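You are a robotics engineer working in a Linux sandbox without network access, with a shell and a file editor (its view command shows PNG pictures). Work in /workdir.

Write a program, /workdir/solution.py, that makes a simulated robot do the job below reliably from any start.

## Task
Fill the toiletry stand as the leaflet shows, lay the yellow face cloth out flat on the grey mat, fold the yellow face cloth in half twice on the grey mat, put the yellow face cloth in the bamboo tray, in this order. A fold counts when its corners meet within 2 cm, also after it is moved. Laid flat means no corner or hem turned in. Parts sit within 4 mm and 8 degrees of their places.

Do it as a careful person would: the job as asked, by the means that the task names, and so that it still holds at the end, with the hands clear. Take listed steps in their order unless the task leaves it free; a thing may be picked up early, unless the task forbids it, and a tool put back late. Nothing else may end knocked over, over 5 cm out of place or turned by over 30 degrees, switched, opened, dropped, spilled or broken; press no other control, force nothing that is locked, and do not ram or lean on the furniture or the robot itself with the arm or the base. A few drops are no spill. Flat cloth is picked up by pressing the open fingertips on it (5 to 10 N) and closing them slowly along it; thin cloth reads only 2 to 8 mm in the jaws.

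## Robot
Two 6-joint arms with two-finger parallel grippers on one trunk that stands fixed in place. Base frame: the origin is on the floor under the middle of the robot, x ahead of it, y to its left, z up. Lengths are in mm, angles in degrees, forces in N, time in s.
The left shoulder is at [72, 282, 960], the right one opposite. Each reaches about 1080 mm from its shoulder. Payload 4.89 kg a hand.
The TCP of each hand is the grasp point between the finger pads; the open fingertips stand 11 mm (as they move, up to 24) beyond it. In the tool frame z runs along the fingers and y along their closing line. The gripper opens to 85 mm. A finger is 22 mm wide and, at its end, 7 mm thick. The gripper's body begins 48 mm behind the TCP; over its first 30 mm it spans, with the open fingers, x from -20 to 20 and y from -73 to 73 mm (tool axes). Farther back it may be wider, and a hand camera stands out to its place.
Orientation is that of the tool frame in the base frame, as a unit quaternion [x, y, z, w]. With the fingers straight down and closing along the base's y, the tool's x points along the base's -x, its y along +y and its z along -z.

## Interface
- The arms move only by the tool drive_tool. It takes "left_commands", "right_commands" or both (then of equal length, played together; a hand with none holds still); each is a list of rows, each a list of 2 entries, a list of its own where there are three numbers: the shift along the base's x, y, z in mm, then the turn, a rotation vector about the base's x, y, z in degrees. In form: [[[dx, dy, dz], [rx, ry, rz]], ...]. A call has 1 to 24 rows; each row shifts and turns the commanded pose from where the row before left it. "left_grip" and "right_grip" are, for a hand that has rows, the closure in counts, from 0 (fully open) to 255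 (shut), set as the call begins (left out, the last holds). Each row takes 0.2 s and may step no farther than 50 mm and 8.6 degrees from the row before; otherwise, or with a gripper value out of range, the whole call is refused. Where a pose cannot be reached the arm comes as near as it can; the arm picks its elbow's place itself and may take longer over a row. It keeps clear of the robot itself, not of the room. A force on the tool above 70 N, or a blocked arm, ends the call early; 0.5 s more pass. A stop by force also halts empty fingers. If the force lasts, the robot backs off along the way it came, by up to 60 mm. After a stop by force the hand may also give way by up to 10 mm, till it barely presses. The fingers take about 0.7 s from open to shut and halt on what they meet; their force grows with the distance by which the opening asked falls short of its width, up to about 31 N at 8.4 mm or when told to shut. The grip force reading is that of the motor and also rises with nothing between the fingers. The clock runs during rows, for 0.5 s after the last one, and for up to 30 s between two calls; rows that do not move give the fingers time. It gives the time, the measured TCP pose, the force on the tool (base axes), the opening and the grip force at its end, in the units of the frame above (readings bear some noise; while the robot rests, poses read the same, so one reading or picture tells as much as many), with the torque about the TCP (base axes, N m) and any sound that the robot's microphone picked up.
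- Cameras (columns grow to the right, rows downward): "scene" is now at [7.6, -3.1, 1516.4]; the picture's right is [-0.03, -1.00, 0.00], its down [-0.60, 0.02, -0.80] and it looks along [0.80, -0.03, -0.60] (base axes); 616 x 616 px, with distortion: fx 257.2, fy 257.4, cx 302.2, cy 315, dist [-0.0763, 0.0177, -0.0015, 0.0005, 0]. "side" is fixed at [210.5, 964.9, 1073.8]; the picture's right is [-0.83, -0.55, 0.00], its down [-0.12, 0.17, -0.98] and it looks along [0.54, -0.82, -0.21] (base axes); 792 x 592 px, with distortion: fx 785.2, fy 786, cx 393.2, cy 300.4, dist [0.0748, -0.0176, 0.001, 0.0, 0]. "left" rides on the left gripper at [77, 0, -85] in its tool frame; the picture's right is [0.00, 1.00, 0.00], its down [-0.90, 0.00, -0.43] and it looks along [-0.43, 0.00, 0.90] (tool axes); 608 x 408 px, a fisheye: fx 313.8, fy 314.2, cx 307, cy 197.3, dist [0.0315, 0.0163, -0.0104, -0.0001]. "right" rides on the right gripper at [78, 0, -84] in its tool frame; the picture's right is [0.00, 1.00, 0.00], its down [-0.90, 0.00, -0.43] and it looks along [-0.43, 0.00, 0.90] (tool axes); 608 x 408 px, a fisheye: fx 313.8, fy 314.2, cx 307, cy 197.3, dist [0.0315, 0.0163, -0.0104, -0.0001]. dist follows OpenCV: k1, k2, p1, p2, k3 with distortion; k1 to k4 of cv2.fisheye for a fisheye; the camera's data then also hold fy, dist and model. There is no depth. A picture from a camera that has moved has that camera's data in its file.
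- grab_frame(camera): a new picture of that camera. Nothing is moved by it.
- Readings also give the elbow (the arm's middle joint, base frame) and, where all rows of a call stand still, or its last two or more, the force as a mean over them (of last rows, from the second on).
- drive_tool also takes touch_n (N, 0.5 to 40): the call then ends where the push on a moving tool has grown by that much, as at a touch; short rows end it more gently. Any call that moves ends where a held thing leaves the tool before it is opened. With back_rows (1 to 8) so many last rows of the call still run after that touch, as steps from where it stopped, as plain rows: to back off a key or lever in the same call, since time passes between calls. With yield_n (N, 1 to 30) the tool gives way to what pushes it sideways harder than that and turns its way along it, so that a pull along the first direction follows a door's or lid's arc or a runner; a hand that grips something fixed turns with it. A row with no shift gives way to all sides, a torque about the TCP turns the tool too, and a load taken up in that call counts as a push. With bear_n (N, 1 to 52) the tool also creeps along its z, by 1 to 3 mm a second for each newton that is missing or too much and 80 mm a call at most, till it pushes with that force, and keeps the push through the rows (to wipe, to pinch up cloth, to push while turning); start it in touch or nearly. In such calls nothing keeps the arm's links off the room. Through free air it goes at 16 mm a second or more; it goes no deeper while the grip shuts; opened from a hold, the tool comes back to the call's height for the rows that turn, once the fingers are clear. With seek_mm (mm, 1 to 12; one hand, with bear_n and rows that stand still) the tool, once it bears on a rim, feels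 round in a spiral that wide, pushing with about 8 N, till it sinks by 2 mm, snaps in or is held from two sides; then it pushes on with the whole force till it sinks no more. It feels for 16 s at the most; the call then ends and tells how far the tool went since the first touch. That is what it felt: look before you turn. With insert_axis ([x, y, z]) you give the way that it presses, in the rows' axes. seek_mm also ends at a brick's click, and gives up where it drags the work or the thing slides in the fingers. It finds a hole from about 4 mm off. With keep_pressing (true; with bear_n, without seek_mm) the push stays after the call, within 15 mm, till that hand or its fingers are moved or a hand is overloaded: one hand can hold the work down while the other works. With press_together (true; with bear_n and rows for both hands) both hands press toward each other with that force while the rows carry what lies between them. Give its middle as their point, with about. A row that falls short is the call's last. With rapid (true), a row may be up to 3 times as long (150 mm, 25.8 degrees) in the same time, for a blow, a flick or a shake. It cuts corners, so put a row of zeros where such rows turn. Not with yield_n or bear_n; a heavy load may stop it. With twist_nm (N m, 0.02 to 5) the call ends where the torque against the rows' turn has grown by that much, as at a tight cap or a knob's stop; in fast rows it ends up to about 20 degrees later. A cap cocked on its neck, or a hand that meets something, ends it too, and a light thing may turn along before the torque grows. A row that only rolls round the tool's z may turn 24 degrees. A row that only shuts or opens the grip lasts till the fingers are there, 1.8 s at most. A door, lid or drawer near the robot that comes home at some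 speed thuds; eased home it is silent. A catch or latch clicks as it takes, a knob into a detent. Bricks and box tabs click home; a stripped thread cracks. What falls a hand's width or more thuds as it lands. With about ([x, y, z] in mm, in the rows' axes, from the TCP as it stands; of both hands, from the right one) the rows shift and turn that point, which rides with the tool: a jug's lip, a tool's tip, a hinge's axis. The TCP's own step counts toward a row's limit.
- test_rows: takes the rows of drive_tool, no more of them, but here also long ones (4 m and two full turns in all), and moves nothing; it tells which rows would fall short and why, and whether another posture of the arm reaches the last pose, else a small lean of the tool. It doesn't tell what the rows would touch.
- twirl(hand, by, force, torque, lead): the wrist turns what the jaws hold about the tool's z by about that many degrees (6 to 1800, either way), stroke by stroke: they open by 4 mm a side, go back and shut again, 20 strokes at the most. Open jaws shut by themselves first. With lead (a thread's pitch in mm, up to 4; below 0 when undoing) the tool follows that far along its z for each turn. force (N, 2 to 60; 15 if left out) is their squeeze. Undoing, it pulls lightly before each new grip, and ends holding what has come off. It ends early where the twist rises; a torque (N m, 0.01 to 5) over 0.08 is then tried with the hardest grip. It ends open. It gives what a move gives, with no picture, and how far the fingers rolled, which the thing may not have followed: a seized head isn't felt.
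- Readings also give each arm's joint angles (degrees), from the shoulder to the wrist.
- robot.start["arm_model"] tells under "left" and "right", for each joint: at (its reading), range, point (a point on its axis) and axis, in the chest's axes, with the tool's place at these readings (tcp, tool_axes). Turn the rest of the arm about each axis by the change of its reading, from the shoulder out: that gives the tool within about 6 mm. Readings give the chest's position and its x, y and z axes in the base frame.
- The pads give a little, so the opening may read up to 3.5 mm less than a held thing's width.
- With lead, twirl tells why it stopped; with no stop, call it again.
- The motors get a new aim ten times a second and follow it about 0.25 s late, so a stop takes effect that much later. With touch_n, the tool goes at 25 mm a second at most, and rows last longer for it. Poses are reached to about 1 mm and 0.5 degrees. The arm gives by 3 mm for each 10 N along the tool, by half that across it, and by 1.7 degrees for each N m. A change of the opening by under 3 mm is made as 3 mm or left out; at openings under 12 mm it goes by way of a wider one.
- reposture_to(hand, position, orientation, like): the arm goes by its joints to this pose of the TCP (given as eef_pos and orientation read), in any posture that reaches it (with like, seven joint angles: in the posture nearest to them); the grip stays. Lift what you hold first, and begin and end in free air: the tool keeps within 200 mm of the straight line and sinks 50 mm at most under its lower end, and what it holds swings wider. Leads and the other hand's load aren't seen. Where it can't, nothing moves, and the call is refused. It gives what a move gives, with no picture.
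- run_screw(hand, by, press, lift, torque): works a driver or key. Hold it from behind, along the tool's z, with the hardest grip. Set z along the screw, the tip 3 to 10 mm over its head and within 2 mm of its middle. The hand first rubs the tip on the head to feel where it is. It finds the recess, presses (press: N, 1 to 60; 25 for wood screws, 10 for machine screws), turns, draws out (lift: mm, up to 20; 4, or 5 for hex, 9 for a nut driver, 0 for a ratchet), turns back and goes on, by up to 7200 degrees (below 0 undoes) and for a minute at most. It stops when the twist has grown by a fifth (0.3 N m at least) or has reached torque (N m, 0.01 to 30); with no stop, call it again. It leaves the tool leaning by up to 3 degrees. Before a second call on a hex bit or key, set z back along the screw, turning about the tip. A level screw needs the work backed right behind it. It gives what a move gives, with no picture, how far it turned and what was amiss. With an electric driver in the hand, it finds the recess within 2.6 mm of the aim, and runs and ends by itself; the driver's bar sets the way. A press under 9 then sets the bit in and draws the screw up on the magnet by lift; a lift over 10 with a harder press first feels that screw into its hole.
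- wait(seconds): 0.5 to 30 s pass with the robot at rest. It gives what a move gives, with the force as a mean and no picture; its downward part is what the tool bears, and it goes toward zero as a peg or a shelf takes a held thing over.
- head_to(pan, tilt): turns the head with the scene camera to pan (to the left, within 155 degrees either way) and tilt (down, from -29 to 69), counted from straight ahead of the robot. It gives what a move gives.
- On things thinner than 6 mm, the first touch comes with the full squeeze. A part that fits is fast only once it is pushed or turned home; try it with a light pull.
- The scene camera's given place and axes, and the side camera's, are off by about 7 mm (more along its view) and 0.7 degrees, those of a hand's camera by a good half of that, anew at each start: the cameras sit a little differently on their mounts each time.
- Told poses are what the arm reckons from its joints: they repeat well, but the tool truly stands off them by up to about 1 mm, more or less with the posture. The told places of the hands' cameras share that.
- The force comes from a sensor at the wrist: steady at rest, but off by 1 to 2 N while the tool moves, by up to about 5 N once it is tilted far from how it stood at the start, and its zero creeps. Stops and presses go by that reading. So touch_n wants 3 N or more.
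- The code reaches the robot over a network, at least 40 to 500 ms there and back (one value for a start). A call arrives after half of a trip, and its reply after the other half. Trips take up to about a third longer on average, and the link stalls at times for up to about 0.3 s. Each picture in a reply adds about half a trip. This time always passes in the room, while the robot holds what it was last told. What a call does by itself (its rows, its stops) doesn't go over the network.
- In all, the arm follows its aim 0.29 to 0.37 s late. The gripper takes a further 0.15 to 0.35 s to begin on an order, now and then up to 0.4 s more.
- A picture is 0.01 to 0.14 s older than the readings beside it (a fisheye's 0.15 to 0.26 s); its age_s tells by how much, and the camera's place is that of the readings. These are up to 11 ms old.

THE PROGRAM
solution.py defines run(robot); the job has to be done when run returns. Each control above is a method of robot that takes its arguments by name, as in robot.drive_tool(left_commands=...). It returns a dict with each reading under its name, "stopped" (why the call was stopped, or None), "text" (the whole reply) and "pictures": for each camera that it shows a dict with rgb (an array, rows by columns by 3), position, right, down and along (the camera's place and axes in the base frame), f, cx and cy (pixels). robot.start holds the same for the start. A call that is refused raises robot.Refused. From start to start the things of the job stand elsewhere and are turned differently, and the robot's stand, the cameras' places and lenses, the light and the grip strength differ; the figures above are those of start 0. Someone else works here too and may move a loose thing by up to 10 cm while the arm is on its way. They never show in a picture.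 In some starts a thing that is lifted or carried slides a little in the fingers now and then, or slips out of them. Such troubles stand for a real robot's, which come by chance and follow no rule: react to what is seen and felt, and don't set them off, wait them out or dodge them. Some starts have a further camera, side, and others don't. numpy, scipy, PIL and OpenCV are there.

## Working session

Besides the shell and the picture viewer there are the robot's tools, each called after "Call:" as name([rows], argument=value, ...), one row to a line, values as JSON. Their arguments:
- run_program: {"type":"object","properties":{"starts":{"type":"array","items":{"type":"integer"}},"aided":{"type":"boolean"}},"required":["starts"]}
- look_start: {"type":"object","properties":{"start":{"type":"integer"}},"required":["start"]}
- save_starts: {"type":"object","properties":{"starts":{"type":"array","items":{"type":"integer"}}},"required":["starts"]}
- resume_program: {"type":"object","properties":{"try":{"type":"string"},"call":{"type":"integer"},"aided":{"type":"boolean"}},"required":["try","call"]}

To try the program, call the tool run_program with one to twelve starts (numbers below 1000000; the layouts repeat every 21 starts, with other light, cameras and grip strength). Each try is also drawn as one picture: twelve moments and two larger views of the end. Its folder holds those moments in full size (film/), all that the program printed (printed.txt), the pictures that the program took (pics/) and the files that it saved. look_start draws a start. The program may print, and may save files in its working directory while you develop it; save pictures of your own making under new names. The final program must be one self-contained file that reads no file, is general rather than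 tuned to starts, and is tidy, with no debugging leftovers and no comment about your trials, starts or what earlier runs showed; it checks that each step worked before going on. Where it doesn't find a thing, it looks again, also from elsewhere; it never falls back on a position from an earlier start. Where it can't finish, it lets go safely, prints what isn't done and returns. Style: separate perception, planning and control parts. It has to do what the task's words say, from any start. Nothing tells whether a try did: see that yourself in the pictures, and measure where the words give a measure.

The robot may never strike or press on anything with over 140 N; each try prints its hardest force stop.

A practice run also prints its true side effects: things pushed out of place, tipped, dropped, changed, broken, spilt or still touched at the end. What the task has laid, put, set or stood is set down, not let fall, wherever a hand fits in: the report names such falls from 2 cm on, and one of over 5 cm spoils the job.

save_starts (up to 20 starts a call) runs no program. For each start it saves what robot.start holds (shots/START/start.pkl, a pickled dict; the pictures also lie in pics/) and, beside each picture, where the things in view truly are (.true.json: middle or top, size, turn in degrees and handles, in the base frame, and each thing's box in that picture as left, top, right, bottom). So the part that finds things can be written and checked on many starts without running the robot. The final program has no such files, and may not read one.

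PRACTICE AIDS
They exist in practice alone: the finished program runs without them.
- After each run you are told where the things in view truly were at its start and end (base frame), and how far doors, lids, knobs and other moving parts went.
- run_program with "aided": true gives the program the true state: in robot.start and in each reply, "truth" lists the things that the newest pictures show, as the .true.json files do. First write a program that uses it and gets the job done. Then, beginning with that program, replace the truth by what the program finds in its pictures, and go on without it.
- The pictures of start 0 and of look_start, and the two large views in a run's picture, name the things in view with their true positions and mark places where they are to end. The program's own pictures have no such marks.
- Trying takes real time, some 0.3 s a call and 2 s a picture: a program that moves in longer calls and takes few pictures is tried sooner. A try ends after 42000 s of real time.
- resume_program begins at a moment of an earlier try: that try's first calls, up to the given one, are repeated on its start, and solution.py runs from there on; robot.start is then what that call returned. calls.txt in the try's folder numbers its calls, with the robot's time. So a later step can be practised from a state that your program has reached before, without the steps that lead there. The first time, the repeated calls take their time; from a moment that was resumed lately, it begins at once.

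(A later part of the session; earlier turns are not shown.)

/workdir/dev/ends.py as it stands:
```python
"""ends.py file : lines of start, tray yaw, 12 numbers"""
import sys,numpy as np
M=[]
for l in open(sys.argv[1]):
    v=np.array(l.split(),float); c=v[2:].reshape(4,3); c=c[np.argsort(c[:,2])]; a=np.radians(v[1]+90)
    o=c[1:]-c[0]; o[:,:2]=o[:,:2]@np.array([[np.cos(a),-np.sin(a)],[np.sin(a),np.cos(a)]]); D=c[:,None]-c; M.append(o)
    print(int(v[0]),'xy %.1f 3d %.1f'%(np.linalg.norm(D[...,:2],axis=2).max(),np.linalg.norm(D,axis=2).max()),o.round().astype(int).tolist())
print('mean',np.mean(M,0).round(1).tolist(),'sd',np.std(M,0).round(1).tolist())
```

```bash
cd /workdir; sed -n 1,700p solution.py
```

```text
"""Fill the toiletry stand, then spread the face cloth, fold it twice and put it in the tray.

Lengths are in mm, angles in degrees and forces in N, all in the robot's base frame.
The parts of this file: geometry, what is known of the things, perception, planning, control, the job.
"""
from dataclasses import dataclass, replace
from functools import cached_property
from itertools import chain, combinations, product

import cv2
import numpy as np
from scipy.ndimage import gaussian_filter1d, map_coordinates, maximum_filter1d, minimum_filter1d
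from scipy.optimize import least_squares
from scipy.spatial.transform import Rotation


class Trouble(Exception):
    """The job cannot go on."""


# ======================================================================================================
# Geometry
# ======================================================================================================

HANDS = ("left", "right")
SIDE = {"left": 1, "right": -1}
OTHER = {"left": "right", "right": "left"}
FINGERS_DOWN = Rotation.from_quat([0, 1, 0, 0])
UP = np.array([0.0, 0.0, 1.0])
SQUARE_NORMALS = np.array([[1, 0], [0, 1], [-1, 0], [0, -1]])
norm = np.linalg.norm


def unit(vector):
    vector = np.asarray(vector, float)
    return vector / np.maximum(norm(vector, axis=-1, keepdims=True), 1e-9)


def heading(angle):
    angle = np.radians(angle)
    return np.stack([np.cos(angle), np.sin(angle)], -1)


def bearing(vector):
    return float(np.degrees(np.arctan2(vector[1], vector[0])))


def wrap(angle, period=360.0):
    return (angle + period / 2) % period - period / 2


def cross(a, b):
    return a[..., 0] * b[..., 1] - a[..., 1] * b[..., 0]


def left_of(vector):
    return np.stack([-vector[..., 1], vector[..., 0]], -1)


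def at_height(xy, z):
    """Points of the plan, lifted to a height."""
    xy = np.asarray(xy, float)[..., :2]
    return np.concatenate([xy, np.broadcast_to(z, xy.shape[:-1])[..., None]], -1)


def line_through(points):
    middle = points.mean(0)
    return middle, np.linalg.svd(points - middle, full_matrices=False)[2][0]


def crossing(line, other):
    (point, direction), (other_point, other_direction) = line, other
    return point + direction * cross(other_point - point, other_direction) / cross(direction, other_direction)


def tilting(lean):
    return Rotation.from_rotvec([lean[1], -lean[0], 0], degrees=True)


class Pose:
    """A hand's TCP. From fingers down and closing along y, it turns by yaw and then leans:
    the lean is a vector in the plan that says where the fingers point and by how many degrees."""

    def __init__(self, pos, yaw=0.0, lean=(0.0, 0.0)):
        self.pos, self.yaw, self.lean = np.array(pos, float), float(yaw), np.array(lean, float)

    @classmethod
    def from_reading(cls, pos, quaternion, yaw_near):
        rotation = Rotation.from_quat(quaternion)
        along = rotation.as_matrix()[:, 2]
        lean = heading(bearing(along)) * np.degrees(np.arccos(np.clip(-along[2], -1, 1)))
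        yaw = (tilting(lean).inv() * rotation * FINGERS_DOWN.inv()).as_rotvec(degrees=True)[2]
        return cls(pos, yaw_near + wrap(yaw - yaw_near), lean)

    @cached_property
    def rotation(self):
        return tilting(self.lean) * Rotation.from_euler("z", self.yaw, degrees=True) * FINGERS_DOWN

    @cached_property
    def axes(self):
        return self.rotation.as_matrix()

    def to_base(self, points):
        return self.pos + np.asarray(points, float) @ self.axes.T

    def to_tool(self, points):
        return (np.asarray(points, float) - self.pos) @ self.axes

    def moved(self, shift):
        return Pose(self.pos + shift, self.yaw, self.lean)

    def up(self, rise):
        return self.moved([0, 0, rise])

    def at(self, pos):
        return Pose(pos, self.yaw, self.lean)

    def turned(self, turn):
        return Pose.from_reading(self.pos, (turn * self.rotation).as_quat(), self.yaw)

    def toward(self, other, share):
        return Pose(self.pos + share * (other.pos - self.pos), self.yaw + share * (other.yaw - self.yaw),
                    self.lean + share * (other.lean - self.lean))


@dataclass(frozen=True)
class Rect:
    """A level rectangle: its middle, the bearing of its length, its length and width, its height."""
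    centre: np.ndarray
    yaw: float
    size: np.ndarray
    z: float

    @property
    def axes(self):
        return heading(np.array([self.yaw, self.yaw + 90]))

    def to_base(self, local):
        return self.centre + np.asarray(local, float) @ self.axes

    def to_local(self, points):
        return (np.asarray(points, float)[..., :2] - self.centre) @ self.axes.T

    def outside_by(self, points):
        """How far points lie beyond the nearest side; negative inside."""
        return (np.abs(self.to_local(points)) - self.size / 2).max(-1)

    @property
    def corners(self):
        return self.to_base(np.array([[1, 1], [-1, 1], [-1, -1], [1, -1]]) * self.size / 2)

    def rim(self, count, share=0.9):
        """Points along the four sides, and the outward normals there."""
        run = np.linspace(-share, share, count)[:, None]
        normals = np.repeat(SQUARE_NORMALS, count, axis=0)
        points = (normals + np.tile(run, (4, 1)) * left_of(normals)) * self.size / 2
        return self.to_base(points), normals @ self.axes


def enclosing_rect(points, z, yaw_near=0.0):
    """The smallest rectangle round the points, with its first axis within 45 degrees of yaw_near."""
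    centre, size, yaw = cv2.minAreaRect(np.asarray(points, np.float32))
    if abs(wrap(yaw - yaw_near, 180)) > 45:
        size = size[::-1]
    return Rect(np.array(centre), yaw_near + wrap(yaw - yaw_near, 90), np.array(size), z)


# ------------------------------------------------------------------------------------------------------
# The arms and hands
# ------------------------------------------------------------------------------------------------------

ARM_BASE = {hand: np.array([60.0, 420.0 * SIDE[hand], 960.0]) for hand in HANDS}
TOOL_LENGTH, WRIST_OFFSET, WRIST_LINK, LONGEST_SPAN = 242.0, 134.0, 100.0, 810.0
FULL_OPENING = 85.0
CAMERA_PLACE = (77.0, 0.0, -85.0)
YAW_RANGE = 155.0


def wrist_span(hand, pose):
    """The distance from shoulder to wrist that a pose needs."""
    along = pose.axes[:, 2]
    wrist = pose.pos - TOOL_LENGTH * along - ARM_BASE[hand]
    offset = np.degrees(np.arcsin(min(1.0, WRIST_OFFSET / norm(wrist[:2]))))
    outward = heading(bearing(wrist) + SIDE[hand] * offset)
    wrist = wrist - WRIST_LINK * unit(np.cross(along, at_height(left_of(outward), 0)))
    return float(np.hypot(wrist[:2] @ outward, wrist[2]))


def outward_from(hand, point):
    return unit(np.asarray(point)[:2] - ARM_BASE[hand][:2])


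def yaw_is_possible(hand, point, yaw):
    return abs(yaw - bearing(outward_from(hand, point))) <= YAW_RANGE


def within_reach(hand, pose):
    """The pose, leaning away from the robot by as much more as the arm needs to get there."""
    if wrist_span(hand, pose) <= LONGEST_SPAN:
        return pose
    outward, low, high = outward_from(hand, pose.pos), 0.0, 50.0
    for _ in range(9):
        middle = (low + high) / 2
        if wrist_span(hand, Pose(pose.pos, pose.yaw, pose.lean + middle * outward)) <= LONGEST_SPAN:
            high = middle
        else:
            low = middle
    return Pose(pose.pos, pose.yaw, pose.lean + high * outward)


def tip_length(opening):
    """How far the fingertips stand beyond the TCP."""
    return float(np.interp(opening, [0, 30, 50, 70, FULL_OPENING], [24, 23.5, 21, 16.5, 11]))


# ======================================================================================================
# What is known of the things
# ======================================================================================================

USUAL_TABLE_HEIGHT = 740.0   # where the survey begins; it measures the true height
MAT_THICKNESS = 3.0
STAND_SIZE, STAND_HEIGHT, HOLE_DEPTH = np.array([318.0, 72.0]), 22.0, 16.0
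TRAY_SIZE, TRAY_HEIGHT, TRAY_FLOOR, TRAY_WALL = np.array([195.0, 195.0]), 26.0, 6.0, 7.0
CLOTH_SIDE, CLOTH_THICKNESS = 283.0, 5.0

# Log red/green, log blue/green and log lightness, each counted from the table's.
COLOURS = {"table": (0.0, 0.0, -0.1), "mat": (-0.08, 0.16, -0.6), "walnut": (0.38, -0.33, -1.15),
           "bamboo": (0.16, -0.33, -0.3), "blue": (-0.35, 0.42, -1.0), "orange": (0.45, -0.65, -0.55),
           "purple": (0.24, 0.62, -0.65), "green": (-0.46, -0.40, -0.7), "white": (-0.04, 0.12, -0.15),
           "pink": (0.25, 0.17, -0.2)}
COLOUR_WEIGHTS = np.array([1, 1, 0.2])
CLOTH_YELLOWNESS = 0.48


@dataclass(frozen=True)
class Part:
    """A round part of the toiletry set."""
    name: str
    colour: str
    profile: tuple     # (height, radius) pairs of the coloured body
    hole: float        # its place along the stand, from the middle toward the mug's end
    seat: float        # how high its foot is above the table when it is in its place
    sinks: float       # how deep it then sits in its hole
    tip_height: float  # how high above its foot the fingertips take it
    cap: tuple = ()    # (height, radius) pairs of a white cap

    @property
    def radius(self):
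        return max(radius for _, radius in self.profile)

    @property
    def height(self):
        return max(height for height, _ in self.profile + self.cap)


SEAT = STAND_HEIGHT - HOLE_DEPTH
BOTTLE, CAP = ((0, 14), (3, 15), (59, 15), (63.3, 13.5), (69.7, 9.5)), ((69.7, 9.5), (84.5, 9.4))
MUG = Part("mug", "blue", ((0, 25), (6, 25.3), (75.3, 25.3)), 121.5, SEAT, HOLE_DEPTH, 22)
LOTION = Part("lotion bottle", "orange", BOTTLE, 59.5, SEAT, HOLE_DEPTH, 22, CAP)
SHOWER_GEL = Part("shower gel bottle", "purple", BOTTLE, 5.5, SEAT, HOLE_DEPTH, 22, CAP)
SHAMPOO = Part("shampoo bottle", "green", BOTTLE, -48.5, SEAT, HOLE_DEPTH, 22, CAP)
DISH = Part("soap dish", "white", ((0, 21), (20, 21.5), (20, 29), (33, 29)), -114.5, SEAT, HOLE_DEPTH, 19)
SOAP = Part("soap", "pink", ((0, 22), (17, 22.5), (21, 19.5)), DISH.hole, SEAT + 25.5, 7.5, 7)
LEAFLET_ORDER = (MUG, LOTION, SHOWER_GEL, SHAMPOO, DISH, SOAP)
STAND_PARTS = LEAFLET_ORDER[:-1]


@dataclass(frozen=True)
class Body:
    """A part somewhere in the room: the middle of its foot, the way its axis points, and how much of
    its height is hidden in a hole."""
    part: Part
    foot: np.ndarray
    axis: np.ndarray
    hidden: float = 0.0

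    @property
    def solids(self):
        """Points on the coloured body and, if there is one, on the cap."""
        across = unit(np.cross(self.axis, [0.6, 0.8, 0.1]))
        ring = heading(np.arange(0, 360, 12)) @ [across, np.cross(self.axis, across)]
        return [np.concatenate([self.foot + max(height, self.hidden) * self.axis + radius * ring
                                for height, radius in profile])
                for profile in (self.part.profile, self.part.cap) if profile]

    @property
    def middle(self):
        return self.foot + self.axis * self.part.height / 2

    @property
    def top(self):
        return max(solid[:, 2].max() for solid in self.solids)

    @property
    def tilt(self):
        return float(np.degrees(np.arccos(np.clip(self.axis[2], -1, 1))))

    def moved(self, shift):
        return replace(self, foot=self.foot + shift)

    def carried(self, old, new):
        """Where it is after the hand that holds it went from one pose to another."""
        return Body(self.part, new.to_base(old.to_tool(self.foot)), new.axes @ old.axes.T @ self.axis)

    def distance_to(self, points):
        along = (points - self.middle) @ self.axis
        across = norm(points - self.middle - along[:, None] * self.axis, axis=1)
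        return np.hypot(np.maximum(across - self.part.radius, 0), np.maximum(np.abs(along) - self.part.height / 2, 0))


def standing(part, xy, z):
    return Body(part, at_height(xy, z), UP)


def seated(part, stand):
    """The part in its place in the stand."""
    foot = at_height(stand.to_base([part.hole, 0]), stand.z - STAND_HEIGHT + part.seat)
    return Body(part, foot, UP, max(0.0, STAND_HEIGHT - part.seat))


# ======================================================================================================
# Perception
# ======================================================================================================

MOUNT_SPREAD = np.array([10, 10, 10, 1, 1, 1, 0.5, 0.5])
OVEREXPOSED = 230


class View:
    """A picture of a hand's fisheye camera, and what it takes to relate its pixels to the room.

    mount corrects the camera's told place and axes: three shifts and three turns in its own axes, then the
    arm's tilt about the base's x and y. white is the table's colour as this camera sees it, and mat is the
    grey mat once that is found."""

    def __init__(self, picture, hand_pose, opening, mount, white, mat):
        self.picture, self.hand_pose, self.opening = picture, hand_pose, opening
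        self.white, self.mat = white, mat
        self.rgb = cv2.GaussianBlur(picture["rgb"].astype(np.float32), (0, 0), 0.7)
        self.focal = np.array([picture["f"], picture["fy"]])
        self.centre = np.array([picture["cx"], picture["cy"]])
        self._likenesses = {}
        self.remount(mount)

    def remount(self, mount):
        told = Rotation.from_matrix(np.transpose([self.picture[axis] for axis in ("right", "down", "along")]))
        self.origin = self.picture["position"] + told.apply(mount[:3])
        turn, tilt = Rotation.from_rotvec([mount[3:6], [*mount[6:], 0]], degrees=True)
        self.axes = (tilt * told * turn).as_matrix()

    def _distortion(self, angle):
        return np.polyval([*self.picture["dist"][3::-1], 1], angle * angle)

    def project(self, points):
        local = (np.asarray(points, float) - self.origin) @ self.axes
        angle = np.minimum(np.arctan2(norm(local[..., :2], axis=-1), local[..., 2]), 1.4)
        return self.centre + self.focal * unit(local[..., :2]) * (angle * self._distortion(angle))[..., None]

    def rays(self, pixels):
        offset = (np.asarray(pixels, float) - self.centre) / self.focal
        angle = radius = norm(offset, axis=-1)
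        for _ in range(6):
            angle = radius / self._distortion(angle)
        return at_height(unit(offset) * np.sin(angle)[..., None], np.cos(angle)) @ self.axes.T

    def to_plane(self, pixels, z):
        rays = self.rays(pixels)
        return self.origin[:2] + rays[..., :2] * ((z - self.origin[2]) / np.minimum(rays[..., 2], -0.05))[..., None]

    def sample(self, image, points):
        return pick(image, self.project(points))

    def scale_at(self, point):
        """Pixels to the millimetre at a point."""
        return self.focal[0] / norm(point - self.origin)

    def shadow_of(self, solids, margin):
        """The pixels that convex solids, each given by its corners, cover."""
        mask = np.zeros(self.rgb.shape[:2], np.uint8)
        for points in solids:
            cv2.fillConvexPoly(mask, cv2.convexHull(np.round(self.project(points)).astype(np.int32)), 1)
< truncated lines 382-414 >
...at.outside_by(self.to_plane(np.dstack([columns, rows]), self.mat.z))

    def likeness(self, name):
        """From 0 to 1 for each pixel, and over 0.5 where this colour is nearer than any other known one."""
        if name not in self._likenesses:
            likeness = np.ones_like(self.lightness)
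            for other, rival in COLOURS.items():
                if other != name:
                    apart = np.subtract(COLOURS[name], rival) * COLOUR_WEIGHTS
                    toward = (apart / (apart @ apart)).astype(np.float32)
                    nearness = self.colour @ toward - np.float32(rival * COLOUR_WEIGHTS @ toward)
                    if (name, other) == ("white", "mat"):  # off the mat, that grey is white in the shade
                        nearness[self.beyond_mat > 2] = 1
                    likeness = np.minimum(likeness, nearness)
            if name == "orange":  # where its red is overexposed, it fades to the colour of bamboo
                likeness = np.maximum(likeness, self.likeness("bamboo") * (self.rgb[..., 0] > OVEREXPOSED))
            self._likenesses[name] = np.maximum(likeness, 0)
        return self._likenesses[name]

    @cached_property
    def yellowness(self):
        red, green, blue = np.moveaxis(self.rgb, -1, 0)
        return (np.minimum(red, green) - blue) / (np.maximum(red, green) + 10)

    @cached_property
    def unbleached(self):
        """The yellowness, made up where glare bleaches the cloth on the mat."""
        green = self.rgb[..., 1]
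        bleached = (green > 0.9 * np.percentile(green, 99.5)) & (self.yellowness > 0.1) & (self.beyond_mat < -6)
        return np.where(bleached, np.maximum(self.yellowness, 1.1 * CLOTH_YELLOWNESS), self.yellowness)

    def clear_of(self, bodies):
        return self.clear * ~self.shadow_of([solid for body in bodies for solid in body.solids], 3)

    def level_edges(self, image, clear, points, normals, z, reach):
        """edges_between, across edges that lie in a level plane."""
        starts, ends = (self.project(at_height(points + way * reach * normals, z)) for way in (-1, 1))
        return edges_between(image, clear, starts, ends)


class Plan:
    """A square piece of a level plane as a view shows it: an image whose columns run along x, rows along y."""

    def __init__(self, view, centre, half, z, pitch=1.0):
        self.view, self.pitch, self.corner = view, pitch, np.asarray(centre, float)[:2] - half
        run = np.arange(0, 2 * half, pitch)
        self.points = np.dstack(np.meshgrid(run, run)) + self.corner
        self.pixels = view.project(at_height(self.points, z)).astype(np.float32)

    def of(self, image):
        return cv2.remap(np.asarray(image, np.float32), self.pixels, None, cv2.INTER_LINEAR)

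    def outlines(self, mask):
        """The outlines of the mask's patches, counter-clockwise, the largest first."""
        found, _ = cv2.findContours(mask.astype(np.uint8), cv2.RETR_EXTERNAL, cv2.CHAIN_APPROX_NONE)
        found = [c if cv2.contourArea(c, True) > 0 else c[::-1] for c in found]
        return [c[:, 0] * self.pitch + self.corner for c in sorted(found, key=cv2.contourArea, reverse=True)]


def pick(image, pixels):
    return map_coordinates(image, [pixels[..., 1], pixels[..., 0]], order=1, cval=0.0, output=np.float32)


def edges_between(image, clear, starts, ends):
    """The pixel on each line from start to end where the image falls most steeply (an RGB image: where its
    colour changes most), and the size of that step: NaN where the place is hidden."""
    run = np.linspace(0, 1, 33)
    probes = starts[:, None] + run[:, None] * (ends - starts)[:, None]
    layers = np.array([pick(layer, probes) for layer in np.moveaxis(np.atleast_3d(image), -1, 0)])
    slopes = np.gradient(gaussian_filter1d(layers, 1.0, axis=2), axis=2)
    if len(layers) == 1:
        step = np.maximum(-slopes[0], 0)
    else:
        red, green, blue = slopes / (layers.mean(2, keepdims=True) + 6)
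        step = norm(np.dstack([red - green, blue - green, (red + green + blue) / 3]) * COLOUR_WEIGHTS, axis=2)
    step *= np.abs(np.arange(len(run)) - step.argmax(1)[:, None]) <= 8
    weight = np.maximum(step - 0.5 * step.max(1, keepdims=True), 0) + 1e-9
    share = weight @ run / weight.sum(1)
    size = np.where(pick(clear, probes).min(1) > 0.5, step.sum(1) * (np.abs(share - 0.5) < 0.43), np.nan)
    return starts + share[:, None] * (ends - starts), size


def hull_of(points):
    """The corners of the convex hull, and the outward normal of the side that begins at each."""
    corners = points[cv2.convexHull(points.astype(np.float32), returnPoints=False)[:, 0]]
    return corners, -left_of(unit(np.roll(corners, -1, 0) - corners))


def along_hull(points, count):
    """Evenly spaced points on the convex hull, and the outward normals there."""
    corners, normals = hull_of(points)
    sides = np.roll(corners, -1, 0) - corners
    ends = np.cumsum(norm(sides, axis=1))
    run = (np.arange(count) + 0.5) / count * ends[-1]
    side = np.searchsorted(ends, run)
    return corners[side] + sides[side] - unit(sides[side]) * (ends[side] - run)[:, None], normals[side]


def beyond_hull(points, probes):
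    """How far the probes lie outside the points' convex hull; negative inside."""
    corners, normals = hull_of(points)
    return (probes @ normals.T - (corners * normals).sum(1)).max(1)


def disc(radius):
    return cv2.getStructuringElement(cv2.MORPH_ELLIPSE, (2 * radius + 1, 2 * radius + 1))


def opened(mask, radius):
    return cv2.morphologyEx(mask.astype(np.uint8), cv2.MORPH_OPEN, disc(radius))


def area_of(outline):
    return cv2.contourArea(np.asarray(outline, np.float32))


# ------------------------------------------------------------------------------------------------------
# The mat, which also serves to calibrate the cameras
# ------------------------------------------------------------------------------------------------------

def find_mat(view):
    """The mat as the most rectangular dark grey patch of about its size, or None."""
    z = USUAL_TABLE_HEIGHT + MAT_THICKNESS
    plan = Plan(view, view.to_plane(view.centre, z), 600, z, pitch=3.0)
    lightness = plan.of(view.lightness) / np.percentile(view.lightness, 90)
    clear, yellowness = plan.of(view.clear) > 0.5, plan.of(view.yellowness)
    best, best_fill = None, 0.9
    for level, cast in product(np.arange(0.4, 0.85, 0.05), (0.0, 0.1, 0.2, 0.3)):
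        for outline in plan.outlines(opened(clear & (yellowness < cast) & (lightness < level), 2))[:5]:
            rect = enclosing_rect(outline, z)
            if 290 < rect.size.min() and rect.size.max() < 430 and area_of(outline) / rect.size.prod() > best_fill:
                best, best_fill = rect, area_of(outline) / rect.size.prod()
    return best


def calibrate(views, mat):
    """Fit the mat and the cameras' mounts to the mat's edges, seen from many sides.
    views holds a list of views for each hand. Gives the mat and the mounts."""
    def unpack(values):
        return Rect(values[:2], values[2], values[3:5], values[5]), dict(zip(HANDS, np.split(values[6:], 2)))

    def misfit(values, seen):
        rect, mounts = unpack(values)
        errors = [mount / MOUNT_SPREAD for mount in mounts.values()]
        for hand, view, pixels in seen:
            view.remount(mounts[hand])
            errors.append(rect.outside_by(view.to_plane(pixels, rect.z)) * 300 / (view.origin[2] - rect.z))
        return np.concatenate(errors)

    values = np.concatenate([mat.centre, [mat.yaw], mat.size, [mat.z], np.zeros(2 * len(MOUNT_SPREAD))])
    for reach in (18, 8, 4, 4):
        mat, mounts = unpack(values)
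        seen = []
        for hand in HANDS:
            for view in views[hand]:
                view.remount(mounts[hand])
                pixels, fall = view.level_edges(-view.lightness, view.clear, *mat.rim(30), mat.z, reach)
                seen.append((hand, view, pixels[fall > 20]))
        values = least_squares(misfit, values, args=(seen,), loss="cauchy", f_scale=reach / 8, x_scale="jac").x
    return unpack(values)


def table_colour(views, mat):
    """The table's colour just beside the mat."""
    points, normals = mat.rim(30)
    points = at_height(points + 12 * normals, mat.z - MAT_THICKNESS)
    colours = np.concatenate([
        np.stack([view.sample(view.rgb[..., i], points) for i in range(3)], -1)[view.sample(view.clear, points) > 0.5]
        for view in views]) + 6
    return np.median(colours / colours[:, 1:2], axis=0)


@dataclass(frozen=True)
class Edge:
    """The table's near edge: a point on it, and the direction from there into the table."""
    point: np.ndarray
    inward: np.ndarray

    def overhang(self, points):
        return (self.point - np.asarray(points, float)[..., :2]) @ self.inward


def find_table_edge(views, mat):
    """The line in front of the mat along which the table's colour ends."""
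    z, points = mat.z - MAT_THICKNESS, []
    run = np.arange(6.0, 150.0)
    probes = mat.to_base(np.dstack(np.meshgrid(-mat.size[0] / 2 - run, np.linspace(-0.5, 0.5, 25) * mat.size[1])))
    for view in views:
        colours = np.stack([view.sample(layer, at_height(probes, z)) for layer in np.moveaxis(view.colour, -1, 0)], -1)
        change = norm(gaussian_filter1d(colours, 1.0, axis=1) - colours[:, :4].mean(1, keepdims=True), axis=2)
        ends = np.arange(len(probes)), (change > 0.06).argmax(1)
        visible = np.minimum.accumulate(view.sample(view.clear, at_height(probes, z)), axis=1) > 0.5
        points.extend(probes[ends][visible[ends] & (ends[1] > 0)])
    if len(points) < len(probes):
        raise Trouble("the table's edge is not to be seen")
    local = mat.to_local(points)
    line = least_squares(lambda line: np.polyval(line, local[:, 1]) - local[:, 0], [0, np.median(local[:, 0])],
                         loss="cauchy", f_scale=1.5).x
    return Edge(mat.to_base([line[1], 0]), unit([1, -line[0]]) @ mat.axes)


# ------------------------------------------------------------------------------------------------------
# The parts, the stand and the tray
# ------------------------------------------------------------------------------------------------------

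UPRIGHT, UPSIDE_DOWN = 8.0, 160.0   # the most that an upright part seems to lean, and the least for an upturned one
WEAKEST_EDGE, GOOD_FIT = 0.05, 0.6
FAIR_MATCH, GOOD_MATCH, SURE_MATCH = 0.3, 0.5, 0.75


def silhouette_edges(view, clear, body, reach):
    """For each solid of the body: the edges near its silhouette, as edges_between gives them."""
    silhouettes, edges = [view.project(solid) for solid in body.solids], []
    reach = reach * view.scale_at(body.middle)
    image = view.likeness(SOAP.colour) if body.part is SOAP else view.rgb  # a dark gap rings the soap in its dish
    for i, silhouette in enumerate(silhouettes):
        rim, normals = along_hull(silhouette, 32 if i else 64)
        for in_front in silhouettes[i + 1:]:
            visible = beyond_hull(in_front, rim) > reach / 2
            rim, normals = rim[visible], normals[visible]
        edges.append(edges_between(image, clear, rim - normals * reach, rim + normals * reach))
    return edges


def match(view, clear, body):
    """From 0 to 1: how well the picture agrees with the body, in its outline and in its colour."""
    scale, shares = view.scale_at(body.middle), []
    for solid, (pixels, steps) in zip(body.solids, silhouette_edges(view, clear, body, max(2.2, 4 / scale))):
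        agreeing = (np.abs(beyond_hull(view.project(solid), pixels)) < 1.2 + 0.5 * scale) & (steps > WEAKEST_EDGE)
        shares.append(agreeing.sum() / max(np.isfinite(steps).sum(), 0.4 * len(steps), 1))
    coloured = (view.likeness(body.part.colour) > 0.5) & (clear > 0.5)
    inside = view.shadow_of(body.solids[:1], 0) & ~view.shadow_of(body.solids[1:], 0) & (clear > 0.5)
    around = view.shadow_of(body.solids, int(8 * scale) + 2) & ~view.shadow_of(body.solids, int(1.5 * scale) + 1)
    filled = (coloured & inside).sum() / max(inside.sum(), 1)
    spilt = (coloured & around).sum() / max(around.sum(), 1)
    return float(np.mean(shares) * min(1.0, filled / 0.25) * (1 - spilt))


def fit_body(view, clear, body, shifts, turns=(), reaches=(6, 4, 2.5)):
    """Move a body till its silhouette lies on the picture's edges.
    shifts are vectors and turns are rotation vectors, each as long as that motion is likely to be."""
    shifts, turns = np.reshape(shifts, (-1, 3)), np.reshape(turns, (-1, 3))
    scale, solids = view.scale_at(body.middle), [solid - body.middle for solid in body.solids]

    def motion(values):
        turn = Rotation.from_rotvec(values[len(shifts):] @ turns, degrees=True)
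        return body.middle + values[:len(shifts)] @ shifts, turn

    def moved(values):
        place, turn = motion(values)
        return replace(body, foot=place + turn.apply(body.foot - body.middle), axis=turn.apply(body.axis))

    def misfit(values, seen):
        place, turn = motion(values)
        return np.concatenate([beyond_hull(view.project(place + turn.apply(solid)), pixels) / scale
                               for solid, pixels in zip(solids, seen)] + [0.4 * values])

    values = np.zeros(len(shifts) + len(turns))
    for reach in reaches:
        seen = [pixels[step > WEAKEST_EDGE] for pixels, step in silhouette_edges(view, clear, moved(values), reach)]
        values = least_squares(misfit, values, args=(seen,), loss="cauchy", f_scale=reach / 5, ftol=1e-3).x
    return moved(values)


def spots_of(view, part, area):
    """Pixels in the middle of patches that have the part's colour and about its size, and are not grain in pale wood."""
    z = area.z + part.profile[-1][0] * 0.75
    plan = Plan(view, area.centre, area.size.max() / 2, z, pitch=3.0)
    patch = plan.of(view.likeness(part.colour) * view.clear > 0.5)
    score = cv2.GaussianBlur(patch, (0, 0), part.radius / 6) - cv2.GaussianBlur(patch, (0, 0), part.radius / 1.5)
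    on_wood = cv2.GaussianBlur(plan.of(view.likeness("bamboo") > 0.5), (0, 0), 10) > 0.4
    peaks = (score > 0.15) & (score == cv2.dilate(score, disc(6))) & (area.outside_by(plan.points) < 0) & ~on_wood
    return plan.pixels[peaks][np.argsort(-score[peaks])][:6]


def guesses_at(view, part, spot, z):
    """The part on a level surface behind a pixel: upright, on its side along the patch of its colour, or upturned."""
    body_height = part.profile[-1][0]
    for share in (0.75, 0.55, 0.95):
        yield standing(part, view.to_plane(spot, z + body_height * share), z)
    plan = Plan(view, view.to_plane(spot, z + part.radius), body_height, z + part.radius)
    patch = plan.points[plan.of(view.likeness(part.colour) * view.clear) > 0.5]
    if part.height > 2 * part.radius and len(patch) > 10:
        middle, direction = line_through(patch)
        for axis in at_height([direction, -direction], 0):
            yield Body(part, at_height(middle, z + part.radius) - axis * body_height / 2, axis)
    if part is DISH:
```

```bash
cd /workdir/dev; cp ../solution.py final_110.py; cat > e110.txt <<'E'
148 -83 670 -501 760 681 -503 757 680 -494 749 670 -491 770
149 -90 638 -387 772 641 -398 759 644 -395 754 641 -383 749
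150 -84 673 -394 754 668 -385 750 672 -385 771 672 -400 759
151 -81 660 -401 760 664 -393 766 660 -386 749 663 -398 755
152 -85 662 -483 759 665 -474 768 659 -470 749 661 -482 753
153 -93 634 -388 769 631 -390 749 634 -397 756 639 -399 761
154 -87 651 -423 749 654 -434 754 646 -429 759 649 -422 769
155 -88 651 -410 760 648 -396 766 655 -403 749 651 -407 754
156 -91 628 -528 756 629 -528 761 629 -520 770 626 -517 750
157 -94 644 -311 749 642 -312 774 637 -317 759 648 -322 755
158 -99 628 -403 760 633 -406 754 633 -398 749 634 -399 774
159 -93 661 -418 760 667 -420 755 667 -415 749 661 -400 775
E
python3 ends.py e110.txt; python3 ends.py e098.txt; ls ../runs | tail -5; ls ../runs/110*
```

```text
148 xy 16.3 3d 23.5 [[0, -9, 8], [-11, -6, 11], [-10, 4, 21]]
149 xy 15.0 3d 23.5 [[3, -12, 5], [0, -15, 10], [-3, -4, 23]]
150 xy 15.5 3d 21.4 [[4, -9, 4], [2, -15, 9], [4, 0, 21]]
151 xy 15.0 3d 18.8 [[1, -12, 6], [-2, -15, 11], [3, -8, 17]]
152 xy 13.3 3d 20.3 [[1, -12, 4], [2, -13, 10], [6, -5, 19]]
153 xy 12.1 3d 20.3 [[3, -7, 7], [8, -9, 12], [3, 2, 20]]
154 xy 13.0 3d 20.1 [[2, -11, 5], [-5, -6, 10], [-2, 1, 20]]
155 xy 14.3 3d 19.7 [[-4, -4, 5], [-4, -7, 11], [-7, 7, 17]]
156 xy 11.4 3d 20.4 [[2, -11, 6], [3, -11, 11], [3, -3, 20]]
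157 xy 12.1 3d 25.1 [[5, -11, 6], [-7, -6, 10], [-2, -1, 25]]
158 xy 8.0 3d 25.0 [[1, -8, 5], [-4, -6, 11], [1, -1, 25]]
159 xy 20.9 3d 30.6 [[0, -5, 6], [-6, -3, 11], [-7, 15, 26]]
mean [[1.6, -9.3, 5.6], [-1.9, -9.3, 10.6], [-0.9, 0.7, 21.2]] sd [[2.2, 2.7, 1.1], [5.1, 4.1, 0.8], [4.7, 5.7, 2.9]]
136 xy 12.2 3d 23.4 [[4, -9, 8], [-7, -4, 12], [-4, 1, 23]]
137 xy 12.0 3d 17.3 [[2, -12, 5], [1, -11, 10], [3, -1, 17]]
138 xy 13.4 3d 19.1 [[-1, -7, 5], [-7, -7, 10], [-7, 5, 17]]
139 xy 13.0 3d 22.0 [[2, -10, 5], [-1, -12, 10], [-1, 1, 22]]
140 xy 17.5 3d 19.4 [[-3, 1, 7], [3, -7, 11], [-4, 9, 17]]
141 xy 14.0 3d 18.4 [[3, -10, 5], [2, -12, 12], [3, 2, 18]]
142 xy 14.0 3d 23.1 [[7, -10, 5], [3, -14, 10], [2, -1, 23]]
143 xy 15.0 3d 20.6 [[-7, -8, 4], [-7, -9, 10], [-8, 6, 18]]
144 xy 11.7 3d 25.5 [[-2, -7, 7], [-11, -4, 10], [-8, 2, 24]]
145 xy 8.9 3d 21.1 [[3, -8, 7], [5, -6, 13], [2, -1, 21]]
146 xy 18.1 3d 24.0 [[1, -11, 5], [4, -18, 9], [9, -2, 22]]
147 xy 13.9 3d 22.2 [[4, -9, 4], [5, -13, 9], [7, -1, 21]]
mean [[1.0, -8.3, 5.6], [-0.8, -9.8, 10.5], [-0.5, 1.6, 20.2]] sd [[3.5, 3.2, 1.3], [5.3, 4.0, 1.2], [5.6, 3.1, 2.6]]
110_start155
110_start156
110_start157
110_start158
110_start159
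../runs/110_start148:
calls.txt
film
film.png
pics
printed.txt
solution.py

../runs/110_start149:
calls.txt
film
film.png
pics
printed.txt
solution.py

../runs/110_start150:
calls.txt
film
film.png
pics
printed.txt
solution.py

../runs/110_start151:
calls.txt
film
film.png
pics
printed.txt
solution.py

../runs/110_start152:
calls.txt
film
film.png
pics
printed.txt
solution.py

../runs/110_start153:
calls.txt
film
film.png
pics
printed.txt
solution.py

../runs/110_start154:
calls.txt
film
film.png
pics
printed.txt
solution.py

../runs/110_start155:
calls.txt
film
film.png
pics
printed.txt
solution.py

../runs/110_start156:
calls.txt
film
film.png
pics
printed.txt
solution.py

../runs/110_start157:
calls.txt
film
film.png
pics
printed.txt
solution.py

../runs/110_start158:
calls.txt
film
film.png
pics
printed.txt
solution.py

../runs/110_start159:
calls.txt
film
film.png
pics
printed.txt
solution.py
```

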